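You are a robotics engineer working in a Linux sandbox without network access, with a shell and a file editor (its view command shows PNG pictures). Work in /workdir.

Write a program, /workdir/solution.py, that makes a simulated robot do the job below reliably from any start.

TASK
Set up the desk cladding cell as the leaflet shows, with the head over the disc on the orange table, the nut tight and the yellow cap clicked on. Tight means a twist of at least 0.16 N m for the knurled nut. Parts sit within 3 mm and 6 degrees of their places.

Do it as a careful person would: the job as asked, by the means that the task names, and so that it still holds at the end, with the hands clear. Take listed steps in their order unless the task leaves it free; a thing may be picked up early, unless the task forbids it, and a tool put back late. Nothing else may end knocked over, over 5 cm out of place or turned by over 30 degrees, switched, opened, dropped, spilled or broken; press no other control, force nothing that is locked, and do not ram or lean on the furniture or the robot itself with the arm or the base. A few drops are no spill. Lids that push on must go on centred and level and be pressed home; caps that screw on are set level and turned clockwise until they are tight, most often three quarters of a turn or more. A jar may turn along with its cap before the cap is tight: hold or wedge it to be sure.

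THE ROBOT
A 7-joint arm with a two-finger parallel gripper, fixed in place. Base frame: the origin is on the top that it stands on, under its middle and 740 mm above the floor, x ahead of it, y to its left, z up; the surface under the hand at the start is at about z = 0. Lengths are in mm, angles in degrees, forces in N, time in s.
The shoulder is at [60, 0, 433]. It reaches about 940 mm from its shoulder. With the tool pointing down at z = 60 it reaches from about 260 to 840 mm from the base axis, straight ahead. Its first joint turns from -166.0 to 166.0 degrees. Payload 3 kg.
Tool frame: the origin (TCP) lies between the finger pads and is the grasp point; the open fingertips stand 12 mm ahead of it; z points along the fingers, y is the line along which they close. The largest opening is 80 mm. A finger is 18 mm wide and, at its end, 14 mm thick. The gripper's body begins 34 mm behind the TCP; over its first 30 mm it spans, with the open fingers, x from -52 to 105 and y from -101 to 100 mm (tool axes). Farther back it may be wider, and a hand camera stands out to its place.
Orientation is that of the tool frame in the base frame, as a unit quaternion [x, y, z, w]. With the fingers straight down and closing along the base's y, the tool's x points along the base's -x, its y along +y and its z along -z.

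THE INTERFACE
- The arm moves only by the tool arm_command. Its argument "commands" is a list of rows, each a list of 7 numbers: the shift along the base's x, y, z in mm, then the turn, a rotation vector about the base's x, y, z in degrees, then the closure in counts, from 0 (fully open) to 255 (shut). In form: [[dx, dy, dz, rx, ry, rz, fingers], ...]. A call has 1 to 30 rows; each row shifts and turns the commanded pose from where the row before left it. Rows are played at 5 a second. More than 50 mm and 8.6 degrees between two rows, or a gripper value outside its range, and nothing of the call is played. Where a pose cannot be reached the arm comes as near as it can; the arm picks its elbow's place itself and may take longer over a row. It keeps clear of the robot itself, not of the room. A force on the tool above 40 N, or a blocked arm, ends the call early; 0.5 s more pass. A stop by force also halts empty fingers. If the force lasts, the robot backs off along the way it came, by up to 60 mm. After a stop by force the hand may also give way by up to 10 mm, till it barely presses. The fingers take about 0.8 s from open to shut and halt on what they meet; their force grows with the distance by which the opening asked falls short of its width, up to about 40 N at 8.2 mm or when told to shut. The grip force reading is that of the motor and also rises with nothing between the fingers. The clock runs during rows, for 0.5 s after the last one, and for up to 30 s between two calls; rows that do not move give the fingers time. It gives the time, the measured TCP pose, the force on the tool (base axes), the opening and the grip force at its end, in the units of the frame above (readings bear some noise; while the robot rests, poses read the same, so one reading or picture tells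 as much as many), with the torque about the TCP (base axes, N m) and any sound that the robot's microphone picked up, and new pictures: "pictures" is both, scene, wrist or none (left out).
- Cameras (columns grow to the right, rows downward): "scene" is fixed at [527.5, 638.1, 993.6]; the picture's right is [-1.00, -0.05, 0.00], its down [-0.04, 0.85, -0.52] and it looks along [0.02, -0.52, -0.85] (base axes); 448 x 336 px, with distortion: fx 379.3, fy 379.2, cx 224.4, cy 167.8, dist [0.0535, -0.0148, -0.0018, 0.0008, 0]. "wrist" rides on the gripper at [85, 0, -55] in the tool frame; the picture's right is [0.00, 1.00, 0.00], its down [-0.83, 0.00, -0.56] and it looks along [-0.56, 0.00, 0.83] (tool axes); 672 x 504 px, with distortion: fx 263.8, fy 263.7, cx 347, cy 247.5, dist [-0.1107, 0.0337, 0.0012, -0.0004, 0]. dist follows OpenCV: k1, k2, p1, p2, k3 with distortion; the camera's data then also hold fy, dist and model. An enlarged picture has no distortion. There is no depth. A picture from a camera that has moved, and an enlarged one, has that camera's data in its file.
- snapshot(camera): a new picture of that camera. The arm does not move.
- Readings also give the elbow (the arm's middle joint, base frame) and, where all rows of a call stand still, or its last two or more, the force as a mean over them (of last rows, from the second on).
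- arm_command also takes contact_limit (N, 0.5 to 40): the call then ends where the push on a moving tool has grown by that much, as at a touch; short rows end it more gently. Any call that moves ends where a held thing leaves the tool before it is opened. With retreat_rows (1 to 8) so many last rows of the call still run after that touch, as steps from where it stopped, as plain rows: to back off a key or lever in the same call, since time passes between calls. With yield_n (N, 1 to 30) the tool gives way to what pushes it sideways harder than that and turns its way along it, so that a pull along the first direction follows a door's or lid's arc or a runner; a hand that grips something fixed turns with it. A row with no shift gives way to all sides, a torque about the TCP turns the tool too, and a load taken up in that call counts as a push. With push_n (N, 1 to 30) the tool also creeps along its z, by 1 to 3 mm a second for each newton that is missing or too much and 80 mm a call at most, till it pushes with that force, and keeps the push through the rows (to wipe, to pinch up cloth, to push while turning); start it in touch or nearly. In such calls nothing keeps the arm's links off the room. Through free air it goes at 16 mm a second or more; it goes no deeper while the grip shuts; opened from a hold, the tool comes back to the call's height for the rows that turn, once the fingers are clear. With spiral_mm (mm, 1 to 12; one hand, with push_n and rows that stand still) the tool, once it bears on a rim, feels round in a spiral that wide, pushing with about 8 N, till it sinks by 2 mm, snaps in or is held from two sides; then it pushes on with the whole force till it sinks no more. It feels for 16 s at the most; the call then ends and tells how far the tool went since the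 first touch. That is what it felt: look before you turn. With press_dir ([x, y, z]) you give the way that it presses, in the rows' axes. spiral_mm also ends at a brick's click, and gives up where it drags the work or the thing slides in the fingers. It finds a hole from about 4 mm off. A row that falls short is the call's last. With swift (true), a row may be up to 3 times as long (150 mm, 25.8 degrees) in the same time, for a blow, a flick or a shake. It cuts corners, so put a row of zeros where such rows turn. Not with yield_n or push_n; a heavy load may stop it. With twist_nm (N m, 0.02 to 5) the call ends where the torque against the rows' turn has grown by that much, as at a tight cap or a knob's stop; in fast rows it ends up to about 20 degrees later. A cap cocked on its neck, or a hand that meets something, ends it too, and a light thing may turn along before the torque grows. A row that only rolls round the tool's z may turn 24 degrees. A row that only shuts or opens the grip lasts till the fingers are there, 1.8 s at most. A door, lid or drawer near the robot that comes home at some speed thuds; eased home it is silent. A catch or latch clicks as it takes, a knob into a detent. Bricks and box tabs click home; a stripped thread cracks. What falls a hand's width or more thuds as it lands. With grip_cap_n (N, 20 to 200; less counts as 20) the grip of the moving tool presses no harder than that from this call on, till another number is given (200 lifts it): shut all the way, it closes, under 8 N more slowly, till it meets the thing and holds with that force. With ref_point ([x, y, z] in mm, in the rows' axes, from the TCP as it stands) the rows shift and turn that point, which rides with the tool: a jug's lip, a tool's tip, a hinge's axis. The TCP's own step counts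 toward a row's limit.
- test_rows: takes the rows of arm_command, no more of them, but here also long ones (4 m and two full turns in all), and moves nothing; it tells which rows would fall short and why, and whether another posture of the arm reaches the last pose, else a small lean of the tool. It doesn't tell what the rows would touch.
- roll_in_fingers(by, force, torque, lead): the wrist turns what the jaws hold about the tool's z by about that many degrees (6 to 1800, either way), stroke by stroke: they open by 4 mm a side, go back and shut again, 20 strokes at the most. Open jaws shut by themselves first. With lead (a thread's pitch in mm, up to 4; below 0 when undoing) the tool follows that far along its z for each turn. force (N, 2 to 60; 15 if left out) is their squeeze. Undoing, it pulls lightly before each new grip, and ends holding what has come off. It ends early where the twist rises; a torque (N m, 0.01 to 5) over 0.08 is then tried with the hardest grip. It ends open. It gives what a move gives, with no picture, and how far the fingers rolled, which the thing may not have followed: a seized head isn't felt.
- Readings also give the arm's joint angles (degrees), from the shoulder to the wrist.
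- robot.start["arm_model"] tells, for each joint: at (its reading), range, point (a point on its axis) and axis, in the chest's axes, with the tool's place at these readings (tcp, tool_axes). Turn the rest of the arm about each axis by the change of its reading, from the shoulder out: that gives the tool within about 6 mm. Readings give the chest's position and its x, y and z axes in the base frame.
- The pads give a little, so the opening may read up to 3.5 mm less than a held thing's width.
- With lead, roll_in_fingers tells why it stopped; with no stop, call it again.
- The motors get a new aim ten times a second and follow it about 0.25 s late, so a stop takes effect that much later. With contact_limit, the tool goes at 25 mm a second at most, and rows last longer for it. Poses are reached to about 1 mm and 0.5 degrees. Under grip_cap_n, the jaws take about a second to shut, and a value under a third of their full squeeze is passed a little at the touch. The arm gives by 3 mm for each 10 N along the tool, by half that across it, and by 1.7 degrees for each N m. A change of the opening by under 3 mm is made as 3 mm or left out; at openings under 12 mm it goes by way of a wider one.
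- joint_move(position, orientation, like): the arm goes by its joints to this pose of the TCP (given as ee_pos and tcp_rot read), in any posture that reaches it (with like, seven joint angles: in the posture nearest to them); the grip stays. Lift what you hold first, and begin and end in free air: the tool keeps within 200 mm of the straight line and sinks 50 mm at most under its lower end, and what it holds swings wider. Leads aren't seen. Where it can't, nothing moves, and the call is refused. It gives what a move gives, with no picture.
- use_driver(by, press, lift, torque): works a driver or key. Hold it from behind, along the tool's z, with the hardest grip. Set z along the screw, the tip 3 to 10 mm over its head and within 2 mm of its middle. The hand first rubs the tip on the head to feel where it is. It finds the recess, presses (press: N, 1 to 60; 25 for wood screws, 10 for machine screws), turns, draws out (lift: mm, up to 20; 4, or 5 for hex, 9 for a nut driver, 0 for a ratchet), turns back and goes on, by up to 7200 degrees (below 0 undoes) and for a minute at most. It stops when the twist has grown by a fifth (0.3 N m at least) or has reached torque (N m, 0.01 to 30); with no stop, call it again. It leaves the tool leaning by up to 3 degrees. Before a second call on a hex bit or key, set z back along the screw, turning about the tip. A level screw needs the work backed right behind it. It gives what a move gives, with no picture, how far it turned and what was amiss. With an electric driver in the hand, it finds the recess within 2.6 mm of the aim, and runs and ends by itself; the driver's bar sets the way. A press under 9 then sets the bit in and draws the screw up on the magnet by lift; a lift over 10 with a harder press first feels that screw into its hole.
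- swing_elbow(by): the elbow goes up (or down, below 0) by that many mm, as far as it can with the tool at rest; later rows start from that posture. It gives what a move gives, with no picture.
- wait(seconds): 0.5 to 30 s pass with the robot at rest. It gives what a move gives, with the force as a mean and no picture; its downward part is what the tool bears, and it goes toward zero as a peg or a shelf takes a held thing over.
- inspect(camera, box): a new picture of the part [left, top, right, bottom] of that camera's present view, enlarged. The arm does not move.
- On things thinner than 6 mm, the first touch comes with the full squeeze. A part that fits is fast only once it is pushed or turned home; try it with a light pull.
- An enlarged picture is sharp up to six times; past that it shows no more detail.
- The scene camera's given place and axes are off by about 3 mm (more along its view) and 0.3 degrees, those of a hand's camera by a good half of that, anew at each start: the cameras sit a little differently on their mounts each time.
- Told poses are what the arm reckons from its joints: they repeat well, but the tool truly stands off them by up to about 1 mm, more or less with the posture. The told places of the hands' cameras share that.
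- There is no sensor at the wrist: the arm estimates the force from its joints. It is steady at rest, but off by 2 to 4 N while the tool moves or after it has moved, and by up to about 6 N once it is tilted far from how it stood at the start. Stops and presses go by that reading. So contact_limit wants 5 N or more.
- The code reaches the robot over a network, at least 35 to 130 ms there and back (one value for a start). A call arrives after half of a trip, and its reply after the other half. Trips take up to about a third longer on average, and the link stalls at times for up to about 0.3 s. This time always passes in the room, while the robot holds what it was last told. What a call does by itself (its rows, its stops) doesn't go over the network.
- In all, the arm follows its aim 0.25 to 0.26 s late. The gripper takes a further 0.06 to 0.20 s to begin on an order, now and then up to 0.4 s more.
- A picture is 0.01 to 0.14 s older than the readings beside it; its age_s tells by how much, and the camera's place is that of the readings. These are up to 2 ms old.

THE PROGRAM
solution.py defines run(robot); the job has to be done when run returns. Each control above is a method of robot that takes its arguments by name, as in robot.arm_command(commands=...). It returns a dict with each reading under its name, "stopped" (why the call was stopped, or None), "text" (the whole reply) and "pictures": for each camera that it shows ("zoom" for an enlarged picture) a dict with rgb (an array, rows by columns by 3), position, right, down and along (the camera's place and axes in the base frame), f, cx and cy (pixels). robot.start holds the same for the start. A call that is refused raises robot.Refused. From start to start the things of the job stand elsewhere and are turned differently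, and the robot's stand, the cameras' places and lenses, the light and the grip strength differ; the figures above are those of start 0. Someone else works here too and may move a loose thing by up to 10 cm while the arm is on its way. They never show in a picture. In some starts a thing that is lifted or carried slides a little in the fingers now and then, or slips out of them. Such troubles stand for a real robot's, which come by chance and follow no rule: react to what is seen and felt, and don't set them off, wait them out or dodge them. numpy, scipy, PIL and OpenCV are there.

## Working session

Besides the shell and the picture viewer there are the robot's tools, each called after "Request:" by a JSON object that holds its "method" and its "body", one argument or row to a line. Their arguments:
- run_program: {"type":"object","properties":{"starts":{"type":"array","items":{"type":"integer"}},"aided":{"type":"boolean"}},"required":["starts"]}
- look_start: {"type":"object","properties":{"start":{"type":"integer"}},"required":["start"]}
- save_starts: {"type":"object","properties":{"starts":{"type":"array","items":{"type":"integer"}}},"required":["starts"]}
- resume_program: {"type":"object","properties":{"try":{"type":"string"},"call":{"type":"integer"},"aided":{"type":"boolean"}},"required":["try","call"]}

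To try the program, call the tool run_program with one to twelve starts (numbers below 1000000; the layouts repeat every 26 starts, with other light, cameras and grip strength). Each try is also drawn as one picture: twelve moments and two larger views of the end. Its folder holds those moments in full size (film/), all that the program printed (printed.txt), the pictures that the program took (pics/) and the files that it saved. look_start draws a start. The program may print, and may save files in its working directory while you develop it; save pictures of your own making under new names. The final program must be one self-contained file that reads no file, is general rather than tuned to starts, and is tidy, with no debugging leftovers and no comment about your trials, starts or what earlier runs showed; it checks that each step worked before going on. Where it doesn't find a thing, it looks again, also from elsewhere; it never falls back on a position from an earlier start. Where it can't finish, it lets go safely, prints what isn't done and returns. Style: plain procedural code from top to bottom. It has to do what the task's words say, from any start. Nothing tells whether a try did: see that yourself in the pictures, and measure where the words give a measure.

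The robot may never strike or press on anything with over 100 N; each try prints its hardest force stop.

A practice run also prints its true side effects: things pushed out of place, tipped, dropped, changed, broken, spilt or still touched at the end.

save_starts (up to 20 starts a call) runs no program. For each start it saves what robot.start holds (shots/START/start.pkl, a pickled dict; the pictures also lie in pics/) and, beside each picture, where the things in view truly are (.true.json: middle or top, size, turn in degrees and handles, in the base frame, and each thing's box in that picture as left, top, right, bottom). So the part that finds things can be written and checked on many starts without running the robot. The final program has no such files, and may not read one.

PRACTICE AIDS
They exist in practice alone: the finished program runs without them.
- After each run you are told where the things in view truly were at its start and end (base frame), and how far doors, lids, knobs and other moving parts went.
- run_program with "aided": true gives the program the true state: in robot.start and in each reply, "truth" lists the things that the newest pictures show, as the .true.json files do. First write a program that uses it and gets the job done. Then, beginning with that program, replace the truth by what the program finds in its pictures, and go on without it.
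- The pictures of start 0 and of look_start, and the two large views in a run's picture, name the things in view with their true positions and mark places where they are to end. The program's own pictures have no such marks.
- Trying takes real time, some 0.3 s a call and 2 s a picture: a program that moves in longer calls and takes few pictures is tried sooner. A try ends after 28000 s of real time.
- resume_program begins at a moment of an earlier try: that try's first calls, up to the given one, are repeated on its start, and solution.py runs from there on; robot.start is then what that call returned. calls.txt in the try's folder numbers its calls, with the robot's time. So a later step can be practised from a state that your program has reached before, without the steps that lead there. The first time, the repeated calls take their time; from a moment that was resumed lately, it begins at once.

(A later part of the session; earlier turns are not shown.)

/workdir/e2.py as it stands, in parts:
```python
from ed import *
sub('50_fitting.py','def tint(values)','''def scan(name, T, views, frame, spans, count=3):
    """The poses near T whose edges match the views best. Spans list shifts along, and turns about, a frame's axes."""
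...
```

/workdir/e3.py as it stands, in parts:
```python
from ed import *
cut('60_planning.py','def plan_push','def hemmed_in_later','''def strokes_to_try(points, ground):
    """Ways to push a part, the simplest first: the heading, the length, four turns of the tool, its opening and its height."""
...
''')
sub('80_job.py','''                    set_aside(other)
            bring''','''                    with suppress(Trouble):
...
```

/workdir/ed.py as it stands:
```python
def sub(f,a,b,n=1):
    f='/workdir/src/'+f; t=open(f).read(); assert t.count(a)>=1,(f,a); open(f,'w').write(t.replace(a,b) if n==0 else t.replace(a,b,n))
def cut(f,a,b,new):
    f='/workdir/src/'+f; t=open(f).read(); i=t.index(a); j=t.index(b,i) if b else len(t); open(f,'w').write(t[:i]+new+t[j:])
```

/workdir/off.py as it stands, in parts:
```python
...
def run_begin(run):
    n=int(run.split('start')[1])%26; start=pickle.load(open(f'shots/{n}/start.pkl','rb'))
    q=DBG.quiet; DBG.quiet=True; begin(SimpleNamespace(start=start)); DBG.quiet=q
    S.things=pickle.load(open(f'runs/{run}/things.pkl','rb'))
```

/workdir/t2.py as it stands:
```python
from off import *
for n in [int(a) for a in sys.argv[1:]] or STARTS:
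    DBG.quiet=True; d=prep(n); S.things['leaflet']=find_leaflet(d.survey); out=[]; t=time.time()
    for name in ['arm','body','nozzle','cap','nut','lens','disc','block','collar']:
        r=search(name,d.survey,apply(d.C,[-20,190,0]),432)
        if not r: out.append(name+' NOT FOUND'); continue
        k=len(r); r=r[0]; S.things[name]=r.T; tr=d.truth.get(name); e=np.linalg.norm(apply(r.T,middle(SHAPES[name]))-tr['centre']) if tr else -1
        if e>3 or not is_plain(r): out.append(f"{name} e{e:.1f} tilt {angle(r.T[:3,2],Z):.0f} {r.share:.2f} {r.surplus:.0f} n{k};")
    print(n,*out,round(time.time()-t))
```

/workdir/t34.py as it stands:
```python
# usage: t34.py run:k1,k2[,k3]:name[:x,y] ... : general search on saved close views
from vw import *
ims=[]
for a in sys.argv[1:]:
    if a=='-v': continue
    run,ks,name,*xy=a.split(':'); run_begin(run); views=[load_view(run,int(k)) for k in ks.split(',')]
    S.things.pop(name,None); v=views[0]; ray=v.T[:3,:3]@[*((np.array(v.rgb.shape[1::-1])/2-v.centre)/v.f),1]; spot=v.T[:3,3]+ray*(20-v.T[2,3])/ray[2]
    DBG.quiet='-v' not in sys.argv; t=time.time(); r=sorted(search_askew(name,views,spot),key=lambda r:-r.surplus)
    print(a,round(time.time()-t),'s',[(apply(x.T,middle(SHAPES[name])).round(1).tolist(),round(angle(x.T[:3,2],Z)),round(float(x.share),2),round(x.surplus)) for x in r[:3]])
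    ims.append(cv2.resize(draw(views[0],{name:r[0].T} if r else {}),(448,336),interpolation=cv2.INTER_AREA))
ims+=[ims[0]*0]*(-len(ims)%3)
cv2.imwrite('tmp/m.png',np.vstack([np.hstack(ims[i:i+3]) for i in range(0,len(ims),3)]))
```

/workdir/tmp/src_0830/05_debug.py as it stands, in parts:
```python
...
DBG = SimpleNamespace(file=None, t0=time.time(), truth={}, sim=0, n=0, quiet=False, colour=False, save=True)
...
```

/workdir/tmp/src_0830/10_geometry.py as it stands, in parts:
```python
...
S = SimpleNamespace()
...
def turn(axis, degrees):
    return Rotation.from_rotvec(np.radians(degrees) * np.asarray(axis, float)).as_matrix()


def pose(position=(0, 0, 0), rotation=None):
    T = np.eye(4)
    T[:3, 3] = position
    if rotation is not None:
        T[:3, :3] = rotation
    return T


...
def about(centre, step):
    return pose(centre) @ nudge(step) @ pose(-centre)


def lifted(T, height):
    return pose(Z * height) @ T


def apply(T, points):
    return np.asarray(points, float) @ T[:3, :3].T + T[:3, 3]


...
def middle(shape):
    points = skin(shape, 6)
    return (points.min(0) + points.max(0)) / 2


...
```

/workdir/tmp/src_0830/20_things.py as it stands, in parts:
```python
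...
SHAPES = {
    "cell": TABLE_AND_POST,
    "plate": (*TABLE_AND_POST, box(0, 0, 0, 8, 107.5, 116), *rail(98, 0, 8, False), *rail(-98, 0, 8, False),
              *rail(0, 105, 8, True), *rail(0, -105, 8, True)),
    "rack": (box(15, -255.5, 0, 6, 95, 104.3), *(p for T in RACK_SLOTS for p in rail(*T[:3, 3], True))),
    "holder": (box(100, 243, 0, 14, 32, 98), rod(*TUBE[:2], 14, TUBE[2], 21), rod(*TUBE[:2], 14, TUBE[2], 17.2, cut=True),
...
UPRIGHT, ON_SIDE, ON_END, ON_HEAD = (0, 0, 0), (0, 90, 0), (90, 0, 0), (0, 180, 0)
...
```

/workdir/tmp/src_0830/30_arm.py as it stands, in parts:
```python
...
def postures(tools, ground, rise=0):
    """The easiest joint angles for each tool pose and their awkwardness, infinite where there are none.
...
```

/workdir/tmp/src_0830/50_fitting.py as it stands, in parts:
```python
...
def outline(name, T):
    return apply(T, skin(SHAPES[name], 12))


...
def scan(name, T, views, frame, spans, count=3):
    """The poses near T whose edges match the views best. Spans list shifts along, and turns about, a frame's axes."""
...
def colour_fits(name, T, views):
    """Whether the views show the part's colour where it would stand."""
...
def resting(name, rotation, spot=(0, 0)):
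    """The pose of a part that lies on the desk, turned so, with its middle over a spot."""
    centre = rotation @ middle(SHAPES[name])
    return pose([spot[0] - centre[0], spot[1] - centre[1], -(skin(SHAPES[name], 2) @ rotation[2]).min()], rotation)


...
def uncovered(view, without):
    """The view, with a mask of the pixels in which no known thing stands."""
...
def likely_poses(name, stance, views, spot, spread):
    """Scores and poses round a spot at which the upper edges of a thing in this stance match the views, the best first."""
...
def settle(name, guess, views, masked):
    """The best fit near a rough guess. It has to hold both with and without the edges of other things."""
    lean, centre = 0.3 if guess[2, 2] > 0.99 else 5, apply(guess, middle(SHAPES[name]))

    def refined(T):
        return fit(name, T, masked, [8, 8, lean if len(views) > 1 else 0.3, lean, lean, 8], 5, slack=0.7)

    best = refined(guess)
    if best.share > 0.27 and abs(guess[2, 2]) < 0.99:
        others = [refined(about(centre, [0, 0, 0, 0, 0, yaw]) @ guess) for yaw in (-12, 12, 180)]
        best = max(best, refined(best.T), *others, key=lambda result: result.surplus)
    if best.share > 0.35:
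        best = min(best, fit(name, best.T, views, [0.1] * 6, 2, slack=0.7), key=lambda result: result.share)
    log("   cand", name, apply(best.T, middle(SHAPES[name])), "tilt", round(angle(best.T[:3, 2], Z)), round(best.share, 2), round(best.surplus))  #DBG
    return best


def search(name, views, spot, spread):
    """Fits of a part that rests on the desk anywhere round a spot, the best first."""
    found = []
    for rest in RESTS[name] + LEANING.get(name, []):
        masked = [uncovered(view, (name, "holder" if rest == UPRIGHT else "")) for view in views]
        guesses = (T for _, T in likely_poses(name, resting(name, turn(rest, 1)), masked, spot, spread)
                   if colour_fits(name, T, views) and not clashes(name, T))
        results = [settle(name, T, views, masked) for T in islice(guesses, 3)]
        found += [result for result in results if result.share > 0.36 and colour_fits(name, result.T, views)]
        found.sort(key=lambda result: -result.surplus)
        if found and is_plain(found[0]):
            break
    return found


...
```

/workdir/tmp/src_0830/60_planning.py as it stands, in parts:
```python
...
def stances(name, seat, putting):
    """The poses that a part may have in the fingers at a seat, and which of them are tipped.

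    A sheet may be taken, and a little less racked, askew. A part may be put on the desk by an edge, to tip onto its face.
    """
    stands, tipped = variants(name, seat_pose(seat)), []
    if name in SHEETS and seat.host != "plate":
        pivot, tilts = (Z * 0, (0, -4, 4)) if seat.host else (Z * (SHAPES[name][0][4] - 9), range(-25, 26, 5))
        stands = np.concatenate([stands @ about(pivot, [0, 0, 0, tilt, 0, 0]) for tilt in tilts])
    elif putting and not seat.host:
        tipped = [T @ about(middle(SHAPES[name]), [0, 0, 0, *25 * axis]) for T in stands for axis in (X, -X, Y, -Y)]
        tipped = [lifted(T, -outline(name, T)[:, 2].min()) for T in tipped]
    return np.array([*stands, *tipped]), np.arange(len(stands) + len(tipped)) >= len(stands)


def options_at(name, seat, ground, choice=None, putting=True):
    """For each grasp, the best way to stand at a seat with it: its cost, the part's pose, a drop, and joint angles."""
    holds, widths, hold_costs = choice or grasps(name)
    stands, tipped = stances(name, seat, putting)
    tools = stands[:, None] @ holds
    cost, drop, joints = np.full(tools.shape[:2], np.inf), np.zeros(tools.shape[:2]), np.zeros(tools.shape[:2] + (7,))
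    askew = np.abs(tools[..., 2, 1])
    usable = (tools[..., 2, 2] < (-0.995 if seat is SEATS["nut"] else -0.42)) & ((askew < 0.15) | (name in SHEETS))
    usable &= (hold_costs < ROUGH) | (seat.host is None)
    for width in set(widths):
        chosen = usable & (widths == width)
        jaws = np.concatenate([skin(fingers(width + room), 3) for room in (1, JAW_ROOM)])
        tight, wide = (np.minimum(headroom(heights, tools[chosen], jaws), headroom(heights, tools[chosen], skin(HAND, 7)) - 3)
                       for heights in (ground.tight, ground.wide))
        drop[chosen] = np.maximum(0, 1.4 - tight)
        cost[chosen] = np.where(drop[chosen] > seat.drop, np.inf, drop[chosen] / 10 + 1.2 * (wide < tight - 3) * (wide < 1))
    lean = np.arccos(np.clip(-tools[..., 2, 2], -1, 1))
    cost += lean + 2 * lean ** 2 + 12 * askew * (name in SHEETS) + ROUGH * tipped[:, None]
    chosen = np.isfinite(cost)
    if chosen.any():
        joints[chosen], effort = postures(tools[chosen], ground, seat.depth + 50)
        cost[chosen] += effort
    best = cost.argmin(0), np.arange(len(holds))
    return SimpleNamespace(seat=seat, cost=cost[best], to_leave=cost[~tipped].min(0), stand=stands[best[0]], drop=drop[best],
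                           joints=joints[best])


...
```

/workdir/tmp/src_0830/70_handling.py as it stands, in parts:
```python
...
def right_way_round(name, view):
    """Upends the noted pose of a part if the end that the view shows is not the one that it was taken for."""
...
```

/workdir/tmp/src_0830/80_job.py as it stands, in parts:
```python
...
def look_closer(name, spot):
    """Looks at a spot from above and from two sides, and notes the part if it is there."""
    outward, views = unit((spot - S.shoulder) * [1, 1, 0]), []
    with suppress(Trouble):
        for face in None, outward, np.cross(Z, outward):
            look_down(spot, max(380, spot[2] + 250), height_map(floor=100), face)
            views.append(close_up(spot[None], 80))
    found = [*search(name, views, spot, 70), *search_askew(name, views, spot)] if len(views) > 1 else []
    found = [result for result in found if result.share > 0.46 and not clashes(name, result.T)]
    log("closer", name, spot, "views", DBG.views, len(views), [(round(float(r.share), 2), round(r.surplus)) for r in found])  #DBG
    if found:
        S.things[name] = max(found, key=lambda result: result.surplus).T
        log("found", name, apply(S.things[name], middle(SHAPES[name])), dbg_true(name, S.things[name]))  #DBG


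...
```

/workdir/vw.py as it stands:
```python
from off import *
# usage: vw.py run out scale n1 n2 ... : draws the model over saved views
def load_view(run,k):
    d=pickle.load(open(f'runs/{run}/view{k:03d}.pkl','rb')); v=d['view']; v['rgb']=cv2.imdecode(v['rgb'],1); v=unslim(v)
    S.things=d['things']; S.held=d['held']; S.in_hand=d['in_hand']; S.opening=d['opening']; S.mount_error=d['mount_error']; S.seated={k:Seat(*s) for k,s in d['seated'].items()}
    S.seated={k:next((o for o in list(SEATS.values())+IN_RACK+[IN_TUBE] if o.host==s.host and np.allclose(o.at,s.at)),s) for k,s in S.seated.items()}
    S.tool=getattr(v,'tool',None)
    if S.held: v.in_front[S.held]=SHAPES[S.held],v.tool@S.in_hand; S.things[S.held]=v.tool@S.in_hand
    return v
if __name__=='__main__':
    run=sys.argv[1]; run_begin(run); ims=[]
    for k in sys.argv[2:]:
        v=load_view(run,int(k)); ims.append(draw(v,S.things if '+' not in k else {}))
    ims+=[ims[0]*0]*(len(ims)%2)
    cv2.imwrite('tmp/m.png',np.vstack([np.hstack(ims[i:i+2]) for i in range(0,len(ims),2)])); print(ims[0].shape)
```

View /workdir/tmp/m.png

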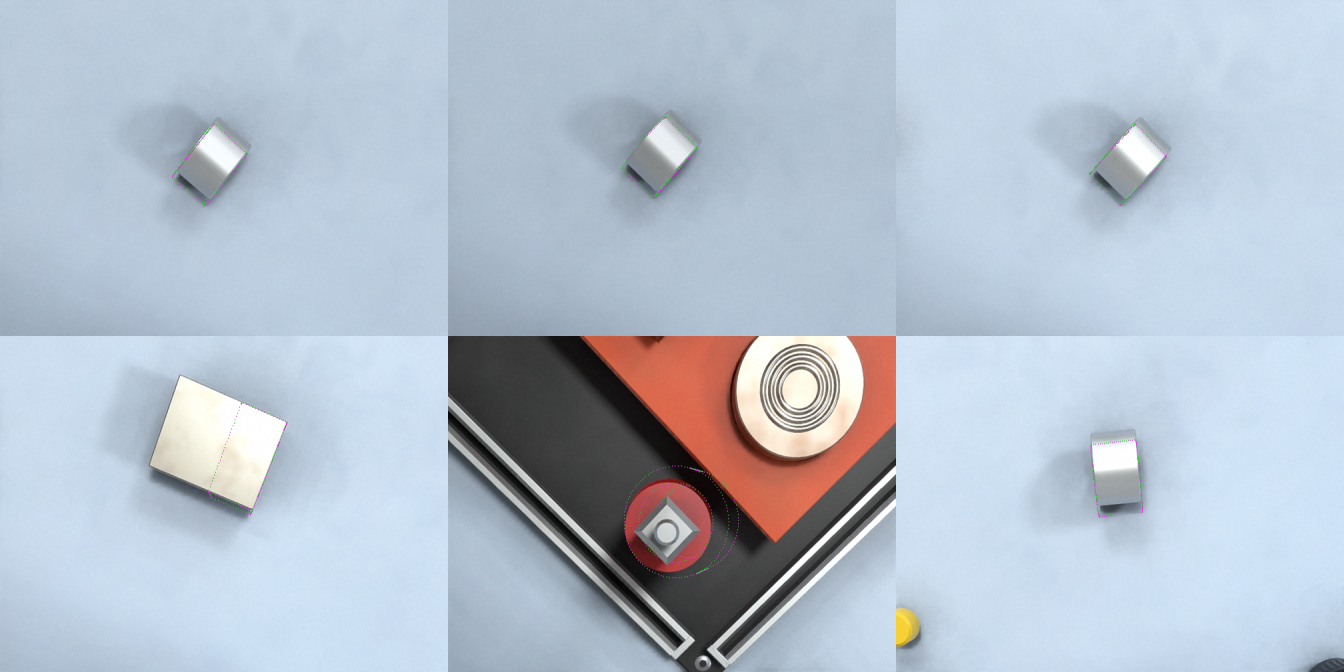

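```bash
cd /workdir && awk '/^==/{f=$2} f=="025_start2"||f=="025_start10"' tmp/o | grep -v "mark\|SEATED" | sed 's/cost [0-9. ]*//' | awk '{k=$0; sub(/^[0-9]+ /,"",k); if(c[k]++<2)print}' | cut -c1-110
```

```text
== 025_start10
34 UPSET disc (0 180 0)
34 plan disc to None stopover leans [30 35] 
96 TROUBLE the disc is not where it was
117 plan disc to None stopover leans [50 15] 
158 TROUBLE the disc is not where it was
180 plan disc to None stopover leans [50 15] 
804 UPSET FAILED disc the disc could not be put in its place
821 plan disc to cell final leans [0 0] 
861 UPSET block (0 180 0)
861 plan block to None stopover leans [30 60] 
878 TROUBLE the block is not where it was
894 plan block to None stopover leans [30 60] 
948 plan block to None final leans [20 45] 
987 UPSET DONE block E [-0.3 -0.2 0.8] tilt 180/179.4
1023 closer block [24.75 418.69 20.] views 212 3 [(0.7 172)]
1023 found block [-12.13 432.6 10.17] E [0.1 -0.6 1.8] tilt 180/178.9
1074 plan block to cell final leans [39 50] 
1110 TROUBLE the block has slid in the fingers
1113 plan block to None stopover leans [31 29] 
1144 plan block to cell final leans [1 0] 
1183 plan collar to cell final leans [0 0] 
1229 UPSET arm (0 90 0)
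1229 plan arm to None stopover leans [10 10] 
1266 plan arm to None stopover leans [0 0] 
1294 plan arm to None stopover leans [0 0] 
1580 UPSET FAILED arm the arm could not be put in its place
1580 plan arm to cell final leans [0 0] 
1617 UPSET nut (0 90 0)
1617 plan nut to None final leans [20 45] 
1664 TROUBLE the nut is not where it was
1685 plan nut to None final leans [20 45] 
1731 TROUBLE the nut is not where it was
2401 UPSET FAILED nut the nut could not be put in its place
2419 plan nut to cell final leans [0 0] 
2622 plan nozzle to arm final leans [0 2] 
2666 UPSET body (0 180 0)
2666 plan body to None stopover leans [40 50] 
2702 plan body to None final leans [10 55] 
2735 TROUBLE the body is not where it was
2772 closer body [-13.84 434.75 20.] views 525 3 [(0.72 248) (0.71 247) (0.72 251)]
2772 found body [-16.31 426.71 23.84] E [0.3 -0.7 0.2] tilt 180/179.9
2772 plan body to None final leans [0 0] 
2804 UPSET DONE body E [-0.3 -0.9 0.3] tilt 180/179.7
2840 closer body [-7.84 420.75 20.] views 541 3 [(0.73 262) (0.73 259) (0.73 260)]
2840 found body [-11.21 411.96 23.77] E [0.2 -1. 0.2] tilt 180/179.9
2840 plan body to None stopover leans [50 15] 
2878 TROUBLE the body is not where it was
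2912 closer body [-3.84 374.75 20.] views 557 3 [(0.67 213) (0.51 60) (0.66 211) (0.66 212) (0.66 213) (0.5 54
2912 found body [-17.94 388.48 20.14] E [-0.1 -0.5 1.9] tilt 90/90.1
2912 plan body to nozzle final leans [40 49] 
2957 plan lens to body final leans [0 1] 
2994 UPSET cap (0 90 0)
2994 plan cap to None final leans [50 15] 
3044 UPSET DONE cap E [0.2 0.7 0.9] tilt 90/89.3
3080 closer cap [2.16 408.75 20.] views 587 3 [(0.62 111) (0.54 59)]
3080 found cap [-5.16 415.17 7.7] E [0.2 -0.2 1.3] tilt 90/89.6
3080 plan cap to None stopover leans [0 0] 
3120 plan cap to lens final leans [30 60] 
3174 FINAL disc [-0.1 -0.2 0.5] tilt 0; block [-0.1 1.2 0.5] tilt 0; collar [-1.5 0.8 0.5] tilt 1; arm [-0.3 -
== 025_start2
106 plan disc to None final leans [30 35] 
166 plan disc to None final leans [30 35] 
722 UPSET FAILED disc the disc could not be put in its place
742 plan disc to cell final leans [0 0] 
774 UPSET block (0 180 0)
820 plan block to None final leans [50 15] 
861 UPSET DONE block E [0.8 -0.8 1.1] tilt 180/179.8
898 closer block [425.95 -87.51 20.] views 200 3 [(0.69 167)]
898 found block [452.26 -72.95 9.23] E [-0.3 -0. 2.8] tilt 180/178.4
949 plan block to cell final leans [49 40] 
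1001 UPSET collar (0 90 0)
1001 plan collar to None final leans [20 45] 
1047 UPSET DONE collar E [-0.6 0. 2.] tilt 90/87.3
1078 closer collar [463.95 -85.56 20.] views 230 3 [(0.49 38)]
1078 found collar [456. -76.78 15.68] E [-0. -0.2 1.3] tilt 90/89.9
1078 plan collar to cell final leans [40 50] 
1131 UPSET arm (0 90 0)
1521 UPSET FAILED arm the arm could not be put in its place
1521 plan arm to cell final leans [0 0] 
1555 UPSET nut (0 90 0)
2302 UPSET FAILED nut the nut could not be put in its place
2320 plan nut to cell final leans [0 0] 
2514 plan nozzle to arm final leans [0 2] 
2552 UPSET body (0 90 0)
2552 plan body to None stopover leans [1 0] 
2594 plan body to None final leans [60 30] 
2630 UPSET DONE body E [1.1 0.1 -0.] tilt 90/89.2
2669 closer body [645.75 -88.38 20.] views 520 3 [(0.7 254) (0.7 251) (0.7 254) (0.7 254) (0.6 152)]
2669 found body [661.06 -72.32 20.42] E [-0.1 0.3 1.6] tilt 90/90.1
2669 plan body to nozzle final leans [40 49] 
2717 plan lens to body final leans [0 1] 
2752 UPSET cap (0 180 0)
2752 plan cap to None stopover leans [50 15] 
2798 plan cap to None final leans [40 25] 
2842 UPSET DONE cap E [1.1 -0.2 1.1] tilt 180/179.5
2865 plan cap to lens final leans [0 1] 
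2877 TROUBLE the cap lies a little differently
2879 plan cap to None stopover leans [50 15] 
2920 plan cap to lens final leans [31 59] 
2969 FINAL disc [0.2 1.2 -0.5] tilt 0; block [0.2 0.2 -0.5] tilt 0; collar [0.3 0.2 -0.5] tilt 1; arm [0.3 0.2
```

```bash
cd /workdir && python3 - <<'EOF'
from ed import *
sub('60_planning.py','postures(tools[chosen], ground, seat.depth + 50)','postures(tools[chosen], ground, seat.depth + 50 if seat.host else 70)')
sub('60_planning.py','''        tipped = [T @ about(middle(SHAPES[name]), [0, 0, 0, *25 * axis]) for T in stands for axis in (X, -X, Y, -Y)]
        tipped = [lifted(T, -outline(name, T)[:, 2].min()) for T in tipped]
''','''        for T, axis in product(stands, (X, -X, Y, -Y)):
            on_edge, farther = (T @ about(middle(SHAPES[name]), [0, 0, 0, *tilt * axis]) for tilt in (25, 45))
            lowest = outline(name, on_edge)[:, 2].min()
            if outline(name, farther)[:, 2].min() < lowest:
                tipped.append(lifted(on_edge, -lowest))
''')
sub('50_fitting.py','''    if best.share > 0.27 and abs(guess[2, 2]) < 0.99:
        others = [refined(about(centre, [0, 0, 0, 0, 0, yaw]) @ guess) for yaw in (-12, 12, 180)]
        best = max(best, refined(best.T), *others, key=lambda result: result.surplus)''','''    if best.share > 0.27 and abs(guess[2, 2]) < 0.99:
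        shifts = np.arange(-10.5, 11, 1.5)
        others = scan(name, guess, masked, pose(centre), [shifts, shifts, 0, 0, 0, np.arange(-12, 13, 4)])
        others += [best.T, about(centre, [0, 0, 0, 0, 0, 180]) @ guess]
        best = max(best, *map(refined, others), key=lambda result: result.surplus)''')
EOF
python3 build.py; sed -e 's/r=sorted(search_askew(name,views,spot),key=lambda r:-r.surplus)/r=search(name,views,spot,70)/' t34.py > t40.py;  python3 t40.py 025_start9:133,134,135:collar 025_start9:192,193,194:collar 025_start9:202,203,204:collar 025_start9:100,101,102:block 025_start9:176,177,178:collar 024_start0:158,159,160:nut 024_start0:190,191,192:nut 025_start2:228,229,230:collar -v | cut -c1-200; python3 t2.py 4 5 8 17
```

```text
[0s 0r]    cand collar [ 30.03 521.54  11.  ] tilt 0 0.14 -272
[0s 0r]    cand collar [ 20.29 517.88  19.43] tilt 90 0.18 -217
[0s 1r]    cand collar [ 37.28 520.58  16.54] tilt 90 0.23 -174
[0s 1r]    cand collar [ 25.86 521.37  14.58] tilt 90 0.53 64
025_start9:133,134,135:collar 1 s [([25.9, 521.4, 14.6], 90, 0.53, 64)]
[0s 2r]    cand collar [ 19.56 509.62  10.98] tilt 0 0.19 -233
[0s 2r]    cand collar [ 11.76 506.04  22.43] tilt 90 0.18 -229
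[0s 2r]    cand collar [ 31.15 508.64  16.14] tilt 89 0.23 -173
025_start9:192,193,194:collar 0 s []
[0s 2r]    cand collar [ 19.6  510.59  10.99] tilt 0 0.18 -237
[0s 2r]    cand collar [ 31.26 508.72  17.47] tilt 91 0.15 -212
[0s 2r]    cand collar [ 12.68 506.53  21.65] tilt 89 0.14 -266
[0s 2r]    cand collar [ 19.74 510.08  14.49] tilt 90 0.54 73
025_start9:202,203,204:collar 1 s [([19.7, 510.1, 14.5], 90, 0.54, 73)]
[0s 3r]    cand block [ 18.2  512.28  11.84] tilt 0 0.29 -212
[0s 3r]    cand block [ 23.7  499.3   11.98] tilt 0 0.14 -410
[0s 3r]    cand block [ 13.62 525.47  12.05] tilt 0 0.13 -412
[0s 3r]    cand block [ 17.42 512.64   6.67] tilt 179 0.64 134
[0s 3r]    cand block [ 60.41 528.91  14.21] tilt 172 0.26 -131
[0s 4r]    cand block [ 27.84 514.81  13.39] tilt 91 0.41 -36
[0s 4r]    cand block [ 50.73 525.91  24.05] tilt 94 0.22 -184
[0s 4r]    cand block [  9.96 509.55   2.26] tilt 91 0.53 63
[0s 5r]    cand block [ 29.16 510.67  22.85] tilt 91 0.36 -95
[0s 5r]    cand block [ 53.89 521.05  20.72] tilt 95 0.19 -220
[0s 6r]    cand block [ 12.35 526.38  26.3 ] tilt 88 0.37 -71
025_start9:100,101,102:block 3 s [([17.4, 512.6, 6.7], 179, 0.64, 134), ([10.0, 509.5, 2.3], 91, 0.53, 63), ([27.8, 514.8, 13.4], 91, 0.41, -36)]
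[0s 6r]    cand collar [ 25.31 521.04  10.95] tilt 0 0.18 -255
[0s 7r]    cand collar [ 25.58 520.72  13.52] tilt 89 0.56 81
[0s 7r]    cand collar [ 37.34 520.6   13.83] tilt 89 0.18 -210
025_start9:176,177,178:collar 1 s [([25.6, 520.7, 13.5], 89, 0.56, 81)]
[0s 7r]    cand nut [597.57 122.86   7.51] tilt 0 0.3 -78
[0s 8r]    cand nut [594.49 122.57  13.99] tilt 88 0.5 29
[0s 8r]    cand nut [595.34 149.02  14.68] tilt 92 0.21 -74
024_start0:158,159,160:nut 1 s [([594.5, 122.6, 14.0], 88, 0.5, 29)]
[0s 8r]    cand nut [601.94 204.2    7.49] tilt 0 0.28 -90
[0s 9r]    cand nut [600.96 203.26  13.56] tilt 89 0.5 30
024_start0:190,191,192:nut 1 s [([601.0, 203.3, 13.6], 89, 0.5, 30)]
[0s 9r]    cand collar [452.52 -80.71  11.01] tilt 0 0.15 -262
[0s 9r]    cand collar [461.36 -76.48  19.38] tilt 93 0.18 -227
[0s 9r]    cand collar [ 467.79 -103.33   20.47] tilt 91 0.11 -290
025_start2:228,229,230:collar 0 s []
4 nozzle e2.9 tilt 78 0.58 113 n2; cap e1.3 tilt 0 0.51 41 n3; 18
5 nozzle e2.1 tilt 102 0.54 118 n2; cap e0.9 tilt 0 0.48 27 n2; 19
8 nozzle e2.0 tilt 180 0.58 81 n1; 16
17 9
```

```bash
cd /workdir && python3 - <<'EOF'
from ed import *
sub('50_fitting.py','''0.3 if guess[2, 2] > 0.99 else 5''','''0.3 if abs(guess[2, 2]) > 0.99 else 5''')
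sub('50_fitting.py','''    if best.share > 0.27 and abs(guess[2, 2]) < 0.99:
        shifts = np.arange(-10.5, 11, 1.5)''','''    if best.share > 0.15 and lean > 1:
        shifts = np.arange(-13.5, 14, 1.5)''')
sub('50_fitting.py','''for T in islice(guesses, 3)]''','''for T in islice(guesses, 3 if rest == UPRIGHT else 4)]''')
EOF
python3 build.py;  python3 t40.py 025_start9:133,134,135:collar 025_start9:192,193,194:collar 025_start9:202,203,204:collar 025_start9:100,101,102:block 025_start9:176,177,178:collar 024_start0:158,159,160:nut 024_start0:190,191,192:nut 025_start2:228,229,230:collar | cut -c1-200; python3 t2.py 4 5 8 17
```

```text
025_start9:133,134,135:collar 2 s [([25.9, 521.4, 14.6], 90, 0.53, 64)]
025_start9:192,193,194:collar 1 s []
025_start9:202,203,204:collar 1 s [([19.7, 510.1, 14.5], 90, 0.54, 73)]
025_start9:100,101,102:block 8 s [([18.1, 512.5, 11.8], 180, 0.55, 73), ([10.0, 509.5, 2.3], 91, 0.53, 63), ([27.8, 514.8, 13.4], 91, 0.41, -36)]
025_start9:176,177,178:collar 2 s [([25.6, 520.7, 13.5], 89, 0.56, 81)]
024_start0:158,159,160:nut 2 s [([594.5, 122.6, 14.0], 88, 0.5, 29)]
024_start0:190,191,192:nut 1 s [([601.0, 203.3, 13.6], 89, 0.5, 30)]
025_start2:228,229,230:collar 1 s []
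4 nozzle e2.9 tilt 78 0.58 113 n2; cap e1.3 tilt 0 0.51 41 n3; 25
5 nozzle e2.1 tilt 102 0.54 118 n4; cap e0.9 tilt 0 0.48 27 n2; 33
8 nozzle e1.1 tilt 180 0.58 79 n1; 24
17 11
```

```bash
cd /workdir && cat > t41.py <<'EOF'
from vw import *
ims=[]
for run,ks,true in ('025_start9',(192,193,194),(20,509.5)),('025_start2',(228,229,230),(456,-77)):
    name='collar'; run_begin(run); views=[load_view(run,k) for k in ks]; S.things.pop(name,None); spot=np.array([*true,17])
    masked=[uncovered(v,(name,)) for v in views]
    for s,T in likely_poses(name,resting(name,turn(ON_SIDE,1)),masked,spot,70)[:8]:
        DBG.colour=True; print(round(s,2),apply(T,middle(SHAPES[name])).round(),np.degrees(np.arctan2(T[1,2],T[0,2])).round(),colour_fits(name,T,views))
    ims+=[cv2.resize(v.rgb[152:352,236:436,::-1],None,fx=2,fy=2) for v in views]
cv2.imwrite('tmp/m.png',np.vstack([np.hstack(ims[i:i+3]) for i in range(0,len(ims),3)]))
EOF
python3 t41.py
```

```text
[0s 0r]       colour collar [-0.06  0.05 -0.18]
1.33 [ 32. 510.  17.] -176.0 True
[0s 0r]       colour collar [-0.05  0.03 -0.21]
1.28 [ 12. 510.  17.] -176.0 True
[0s 0r]       colour collar [-0.04  0.05 -0.28]
1.25 [ 24. 512.  17.] 92.0 True
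[0s 0r]       colour collar [-0.02  0.01 -0.24]
1.32 [462. -75.  17.] -159.0 True
[0s 0r]       colour collar [-0.05  0.04 -0.11]
0.88 [ 464. -105.   17.] -75.0 True
```

View /workdir/tmp/m.png

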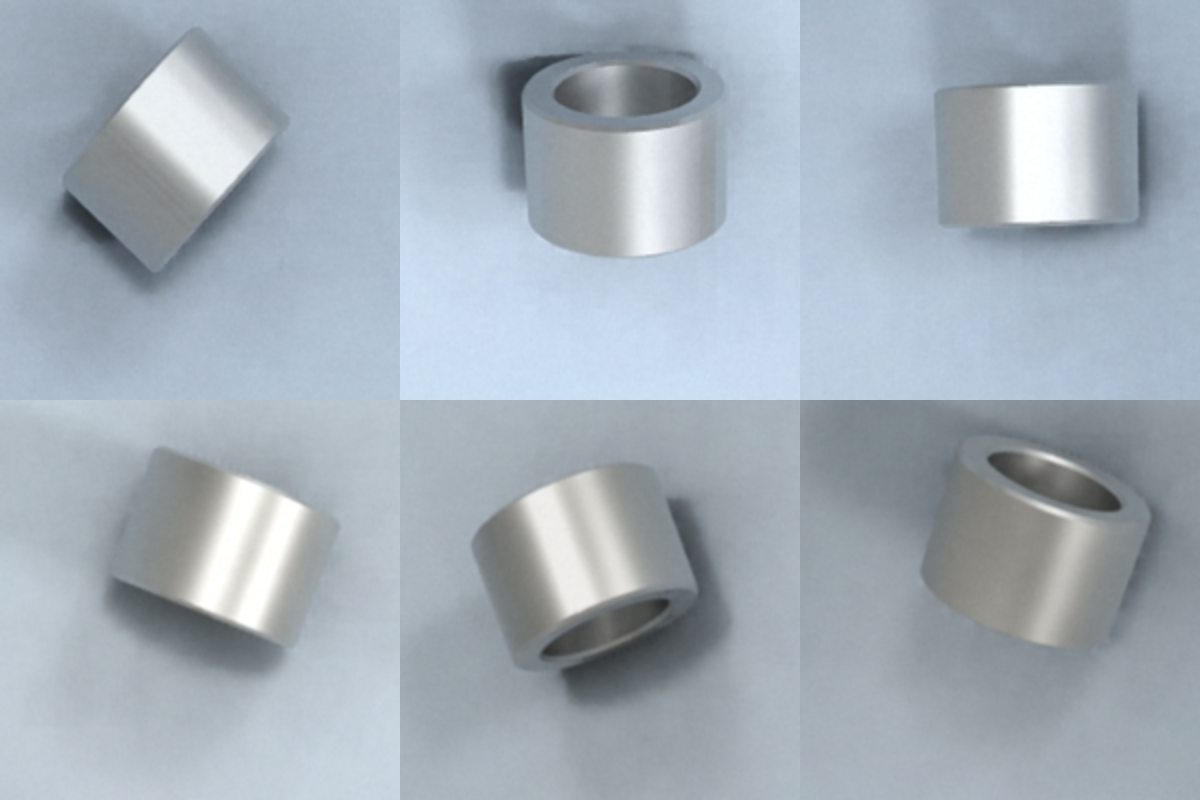

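```bash
cd /workdir && python3 - <<'EOF'
from ed import *
cut('50_fitting.py','''        shifts = np.arange(-13.5''','''    if best.share > 0.35:
        best = min(''','''        spans = np.arange(-14, 15, 2), np.arange(-14, 15, 2), 0, 0, 0, np.arange(-12, 13, 6)
        others = [T for yaw in (0, 90, 180, 270)
                  for T in scan(name, about(centre, [0, 0, 0, 0, 0, yaw]) @ guess, masked, pose(centre), spans, 1 if yaw else 3)]
        best = max(best, *map(refined, others + [best.T]), key=lambda result: result.surplus)
''')
sub('50_fitting.py','''for T in islice(guesses, 3 if rest == UPRIGHT else 4)]''','''for T in islice(guesses, 3)]''')
EOF
python3 build.py;  python3 t40.py 025_start9:133,134,135:collar 025_start9:192,193,194:collar 025_start9:202,203,204:collar 025_start9:100,101,102:block 025_start9:176,177,178:collar 024_start0:158,159,160:nut 024_start0:190,191,192:nut 025_start2:228,229,230:collar | cut -c1-200; python3 t2.py 4 5 8 17
```

```text
025_start9:133,134,135:collar 3 s [([25.9, 521.4, 14.4], 90, 0.56, 91), ([25.8, 521.5, 14.6], 90, 0.54, 81), ([25.8, 521.5, 14.5], 90, 0.54, 80)]
025_start9:192,193,194:collar 2 s [([25.2, 510.0, 18.3], 90, 0.42, -30), ([25.2, 510.0, 18.3], 90, 0.42, -30)]
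025_start9:202,203,204:collar 2 s [([19.7, 510.0, 15.0], 89, 0.58, 95), ([19.8, 510.1, 14.4], 90, 0.53, 61)]
025_start9:100,101,102:block 7 s [([18.1, 512.5, 11.8], 180, 0.55, 73), ([10.0, 509.5, 2.3], 91, 0.53, 63), ([27.8, 514.8, 13.4], 91, 0.41, -36)]
025_start9:176,177,178:collar 2 s [([25.6, 520.7, 13.5], 89, 0.56, 81), ([25.6, 520.8, 13.8], 89, 0.56, 80)]
024_start0:158,159,160:nut 4 s [([594.5, 122.5, 14.0], 92, 0.51, 32)]
024_start0:190,191,192:nut 2 s [([601.0, 203.3, 13.6], 89, 0.5, 30)]
025_start2:228,229,230:collar 1 s [([455.8, -76.9, 14.2], 90, 0.51, 47)]
4 nozzle e2.8 tilt 77 0.58 113 n2; cap e1.3 tilt 0 0.51 41 n3; 25
5 nozzle e1.9 tilt 102 0.54 114 n4; cap e0.9 tilt 0 0.48 27 n2; 37
8 nozzle e1.1 tilt 180 0.58 79 n1; 28
17 12
```

```bash
cd /workdir && python3 - <<'EOF'
from ed import *
sub('80_job.py','''        S.things[name] = max(found, key=lambda result: result.surplus).T
''','''        S.things[name] = max(found, key=lambda result: result.surplus).T
        right_way_round(name, views[0])
''')
EOF
python3 build.py; rm -rf tmp/src_0830; cp -r src tmp/src_0930
```

```text
(no output)
```

Request:
{"method": "run_program", "body": {
  "starts": [20,21,22,23,24,25]
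}}

```text
start 20: the program ran to its end; ended at 830 s after 443 calls; force stops 1, the hardest at 40 N; side effects: none; picture: runs/026_start20/film.png
truly, at the start (base frame, mm): workpiece disc middle [391.0, -40.0, 9.0], turned 134.0 degrees; small die block middle [198.0, -455.0, 12.0], turned 147.0 degrees; height collar middle [633.0, -161.0, 11.0], turned -67.0 degrees; head arm middle [720.0, -344.0, 11.0], turned 112.0 degrees; powder nozzle middle [615.0, -436.0, 43.0], turned 55.0 degrees; head body middle [324.0, -389.0, 24.0], turned 130.0 degrees; lens barrel middle [415.0, -189.0, 22.0], turned 162.0 degrees; green screen panel middle [-33.0, -275.0, 69.0], turned -90.0 degrees; green screen panel middle [-89.0, -275.0, 69.0], turned -90.0 degrees; green screen panel middle [23.0, -275.0, 69.0], turned -90.0 degrees; gold spatter guard middle [79.0, -275.0, 32.0], turned -90.0 degrees; knurled nut middle [566.0, -232.0, 8.0], turned -11.0 degrees; yellow dust cap middle [482.0, -143.0, 8.0], turned -117.0 degrees
truly, at the end (base frame, mm): workpiece disc middle [288.0, -238.0, 47.0], turned 86.0 degrees; small die block middle [208.0, -238.0, 50.0], turned 180.0 degrees; height collar middle [288.0, -318.0, 111.0], turned -61.0 degrees; head arm middle [288.0, -278.0, 132.0], turned 180.0 degrees; powder nozzle middle [288.0, -239.0, 112.0], turned 51.0 degrees; head body middle [288.0, -238.0, 169.0], turned 155.0 degrees; lens barrel middle [288.0, -238.0, 205.0], turned 146.0 degrees; green screen panel middle [249.0, -358.0, 71.0], turned -180.0 degrees; green screen panel middle [145.0, -259.0, 71.0], turned -90.0 degrees; green screen panel middle [355.0, -260.0, 71.0], turned -90.0 degrees; gold spatter guard middle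 [46.0, -373.0, 21.0], turned -101.0 degrees; knurled nut middle [288.0, -318.0, 152.0], turned -169.0 degrees; yellow dust cap middle [288.0, -238.0, 226.0], turned -66.0 degrees
Gave up: the guard is nowhere to be seen
Not done: guard

start 21: the program ran to its end; ended at 995 s after 560 calls; force stops 0; side effects: none; picture: runs/026_start21/film.png
truly, at the start (base frame, mm): workpiece disc middle [445.0, -209.0, 9.0], turned -126.0 degrees; small die block middle [376.0, -105.0, 12.0], turned -71.0 degrees; height collar middle [605.0, -125.0, 11.0], turned -24.0 degrees; head arm middle [758.0, -375.0, 11.0], turned -51.0 degrees; powder nozzle middle [760.0, -216.0, 43.0], turned -21.0 degrees; head body middle [529.0, -154.0, 24.0], turned -112.0 degrees; lens barrel middle [502.0, -427.0, 22.0], turned 144.0 degrees; green screen panel middle [17.0, -275.0, 69.0], turned -90.0 degrees; green screen panel middle [-39.0, -275.0, 69.0], turned -90.0 degrees; green screen panel middle [73.0, -275.0, 69.0], turned -90.0 degrees; gold spatter guard middle [129.0, -275.0, 32.0], turned -90.0 degrees; knurled nut middle [703.0, -205.0, 8.0], turned 2.0 degrees; yellow dust cap middle [660.0, -30.0, 8.0], turned 109.0 degrees; leaflet middle [577.0, -565.0, 133.0], turned 179.0 degrees
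truly, at the end (base frame, mm): workpiece disc middle [338.0, -238.0, 47.0], turned 123.0 degrees; small die block middle [258.0, -238.0, 50.0], turned -180.0 degrees; height collar middle [338.0, -317.0, 111.0], turned -164.0 degrees; head arm middle [338.0, -278.0, 132.0], turned 180.0 degrees; powder nozzle middle [338.0, -239.0, 111.0], turned 72.0 degrees; head body middle [338.0, -237.0, 168.0], turned -28.0 degrees; lens barrel middle [338.0, -237.0, 204.0], turned 133.0 degrees; green screen panel middle [300.0, -358.0, 71.0], turned 180.0 degrees; green screen panel middle [195.0, -260.0, 71.0], turned -90.0 degrees; green screen panel middle [408.0, -260.0, 71.0], turned -90.0 degrees; gold spatter guard middle [314.0, -91.0, 2.0], turned -171.0 degrees; knurled nut middle [338.0, -318.0, 152.0], turned 168.0 degrees; yellow dust cap middle [338.0, -236.0, 226.0], turned -172.0 degrees
Gave up: the guard is nowhere to be seen
Not done: guard

start 22: the program ran to its end; ended at 855 s after 464 calls; force stops 0; side effects: none; picture: runs/026_start22/film.png
truly, at the start (base frame, mm): workpiece disc middle [541.0, 157.0, 9.0], turned 5.0 degrees; small die block middle [388.0, 56.0, 12.0], turned -23.0 degrees; height collar middle [205.0, 186.0, 11.0], turned -148.0 degrees; head arm middle [283.0, 293.0, 11.0], turned 86.0 degrees; powder nozzle middle [131.0, 391.0, 43.0], turned 85.0 degrees; head body middle [254.0, 490.0, 24.0], turned 104.0 degrees; lens barrel middle [516.0, 481.0, 22.0], turned -127.0 degrees; green screen panel middle [833.0, 325.0, 69.0], turned 90.0 degrees; green screen panel middle [889.0, 325.0, 69.0], turned 90.0 degrees; green screen panel middle [777.0, 325.0, 69.0], turned 90.0 degrees; gold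 spatter guard middle [721.0, 325.0, 32.0], turned 90.0 degrees; knurled nut middle [251.0, 65.0, 8.0], turned 30.0 degrees; yellow dust cap middle [421.0, 475.0, 8.0], turned -14.0 degrees
truly, at the end (base frame, mm): workpiece disc middle [512.0, 288.0, 47.0], turned 20.0 degrees; small die block middle [592.0, 289.0, 50.0], turned 0.0 degrees; height collar middle [512.0, 368.0, 111.0], turned 124.0 degrees; head arm middle [512.0, 328.0, 132.0], turned 0.0 degrees; powder nozzle middle [512.0, 289.0, 111.0], turned -32.0 degrees; head body middle [512.0, 288.0, 168.0], turned 28.0 degrees; lens barrel middle [512.0, 287.0, 204.0], turned -160.0 degrees; green screen panel middle [551.0, 408.0, 71.0], turned -180.0 degrees; green screen panel middle [655.0, 310.0, 71.0], turned 90.0 degrees; green screen panel middle [445.0, 310.0, 71.0], turned -90.0 degrees; gold spatter guard middle [550.0, 212.0, 34.0], turned -180.0 degrees; knurled nut middle [512.0, 368.0, 152.0], turned 73.0 degrees; yellow dust cap middle [512.0, 287.0, 226.0], turned -65.0 degrees
The cell is set up.

start 23: the program ran to its end; ended at 878 s after 483 calls; force stops 1, the hardest at 40 N; side effects: none; picture: runs/026_start23/film.png
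truly, at the start (base frame, mm): workpiece disc middle [268.0, 83.0, 9.0], turned 42.0 degrees; small die block middle [794.0, 133.0, 12.0], turned 134.0 degrees; height collar middle [429.0, 116.0, 11.0], turned 166.0 degrees; head arm middle [453.0, 193.0, 11.0], turned -130.0 degrees; powder nozzle middle [699.0, 50.0, 43.0], turned 63.0 degrees; head body middle [458.0, 318.0, 24.0], turned 166.0 degrees; lens barrel middle [495.0, -142.0, 22.0], turned -103.0 degrees; green screen panel middle [207.0, -253.0, 69.0], turned -45.0 degrees; green screen panel middle [167.0, -293.0, 69.0], turned -45.0 degrees; green screen panel middle [246.0, -213.0, 69.0], turned -45.0 degrees; gold spatter guard middle [286.0, -174.0, 32.0], turned -45.0 degrees; knurled nut middle [646.0, 191.0, 8.0], turned -108.0 degrees; yellow dust cap middle [716.0, 366.0, 8.0], turned -49.0 degrees
truly, at the end (base frame, mm): workpiece disc middle [408.0, 0.0, 47.0], turned 17.0 degrees; small die block middle [351.0, -56.0, 50.0], turned -135.0 degrees; height collar middle [464.0, -57.0, 111.0], turned 155.0 degrees; head arm middle [436.0, -28.0, 132.0], turned -135.0 degrees; powder nozzle middle [408.0, 0.0, 111.0], turned 171.0 degrees; head body middle [408.0, 0.0, 168.0], turned 141.0 degrees; lens barrel middle [408.0, 1.0, 204.0], turned -76.0 degrees; green screen panel middle [466.0, -111.0, 71.0], turned -135.0 degrees; green screen panel middle [322.0, -117.0, 71.0], turned -45.0 degrees; green screen panel middle [471.0, 32.0, 71.0], turned -45.0 degrees; gold spatter guard middle [327.0, 28.0, 34.0], turned -135.0 degrees; knurled nut middle [464.0, -56.0, 152.0], turned -88.0 degrees; yellow dust cap middle [408.0, 1.0, 226.0], turned 175.0 degrees
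The cell is set up.

start 24: the program ran to its end; ended at 373 s after 223 calls; force stops 0; side effects: none; picture: runs/026_start24/film.png
truly, at the start (base frame, mm): workpiece disc middle [681.0, 417.0, 9.0], turned 163.0 degrees; small die block middle [647.0, 12.0, 12.0], turned 161.0 degrees; height collar middle [282.0, 74.0, 11.0], turned -171.0 degrees; head arm middle [785.0, 324.0, 11.0], turned -129.0 degrees; powder nozzle middle [690.0, 201.0, 43.0], turned 169.0 degrees; head body middle [546.0, -151.0, 24.0], turned -85.0 degrees; lens barrel middle [620.0, 331.0, 22.0], turned -1.0 degrees; green screen panel middle [277.0, -182.0, 69.0], turned -45.0 degrees; green screen panel middle [238.0, -222.0, 69.0], turned -45.0 degrees; green screen panel middle [317.0, -143.0, 69.0], turned -45.0 degrees; gold spatter guard middle [356.0, -103.0, 32.0], turned -45.0 degrees; knurled nut middle [404.0, 271.0, 8.0], turned 17.0 degrees; yellow dust cap middle [811.0, 135.0, 8.0], turned -75.0 degrees
truly, at the end (base frame, mm): workpiece disc middle [478.0, 72.0, 47.0], turned 128.0 degrees; small die block middle [647.0, 12.0, 12.0], turned 161.0 degrees; height collar middle [282.0, 74.0, 11.0], turned -171.0 degrees; head arm middle [785.0, 324.0, 11.0], turned -129.0 degrees; powder nozzle middle [690.0, 201.0, 43.0], turned 169.0 degrees; head body middle [546.0, -151.0, 24.0], turned -85.0 degrees; lens barrel middle [620.0, 331.0, 22.0], turned -1.0 degrees; green screen panel middle [277.0, -182.0, 69.0], turned -45.0 degrees; green screen panel middle [238.0, -222.0, 69.0], turned -45.0 degrees; green screen panel middle [317.0, -143.0, 69.0], turned -45.0 degrees; gold spatter guard middle [356.0, -103.0, 32.0], turned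 -45.0 degrees; knurled nut middle [404.0, 271.0, 8.0], turned 17.0 degrees; yellow dust cap middle [811.0, 135.0, 8.0], turned -75.0 degrees
Gave up: the block could not be put in its place
Not done: block, collar, arm, nut, nozzle, body, lens, cap, panel 1, panel 2, panel 3, guard

start 25: the program ran to its end; ended at 914 s after 493 calls; force stops 0; side effects: none; picture: runs/026_start25/film.png
truly, at the start (base frame, mm): workpiece disc middle [452.0, 214.0, 9.0], turned 118.0 degrees; small die block middle [628.0, 219.0, 12.0], turned -143.0 degrees; height collar middle [816.0, 152.0, 11.0], turned 145.0 degrees; head arm middle [759.0, 288.0, 11.0], turned -62.0 degrees; powder nozzle middle [600.0, 292.0, 43.0], turned -37.0 degrees; head body middle [707.0, 102.0, 24.0], turned -125.0 degrees; lens barrel middle [681.0, 338.0, 22.0], turned 117.0 degrees; green screen panel middle [348.0, -112.0, 69.0], turned -45.0 degrees; green screen panel middle [308.0, -151.0, 69.0], turned -45.0 degrees; green screen panel middle [387.0, -72.0, 69.0], turned -45.0 degrees; gold spatter guard middle [427.0, -33.0, 32.0], turned -45.0 degrees; knurled nut middle [476.0, 301.0, 8.0], turned -116.0 degrees; yellow dust cap middle [629.0, 466.0, 8.0], turned 130.0 degrees
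truly, at the end (base frame, mm): workpiece disc middle [549.0, 141.0, 47.0], turned -102.0 degrees; small die block middle [492.0, 85.0, 50.0], turned -135.0 degrees; height collar middle [606.0, 85.0, 111.0], turned -39.0 degrees; head arm middle [577.0, 113.0, 132.0], turned -135.0 degrees; powder nozzle middle [549.0, 141.0, 111.0], turned -154.0 degrees; head body middle [549.0, 142.0, 168.0], turned -138.0 degrees; lens barrel middle [548.0, 142.0, 204.0], turned 73.0 degrees; green screen panel middle [607.0, 30.0, 71.0], turned -135.0 degrees; green screen panel middle [464.0, 25.0, 71.0], turned -45.0 degrees; green screen panel middle [612.0, 173.0, 71.0], turned -45.0 degrees; gold spatter guard middle [469.0, 169.0, 34.0], turned -135.0 degrees; knurled nut middle [605.0, 85.0, 152.0], turned -29.0 degrees; yellow dust cap middle [548.0, 142.0, 226.0], turned 129.0 degrees
The cell is set up.
```

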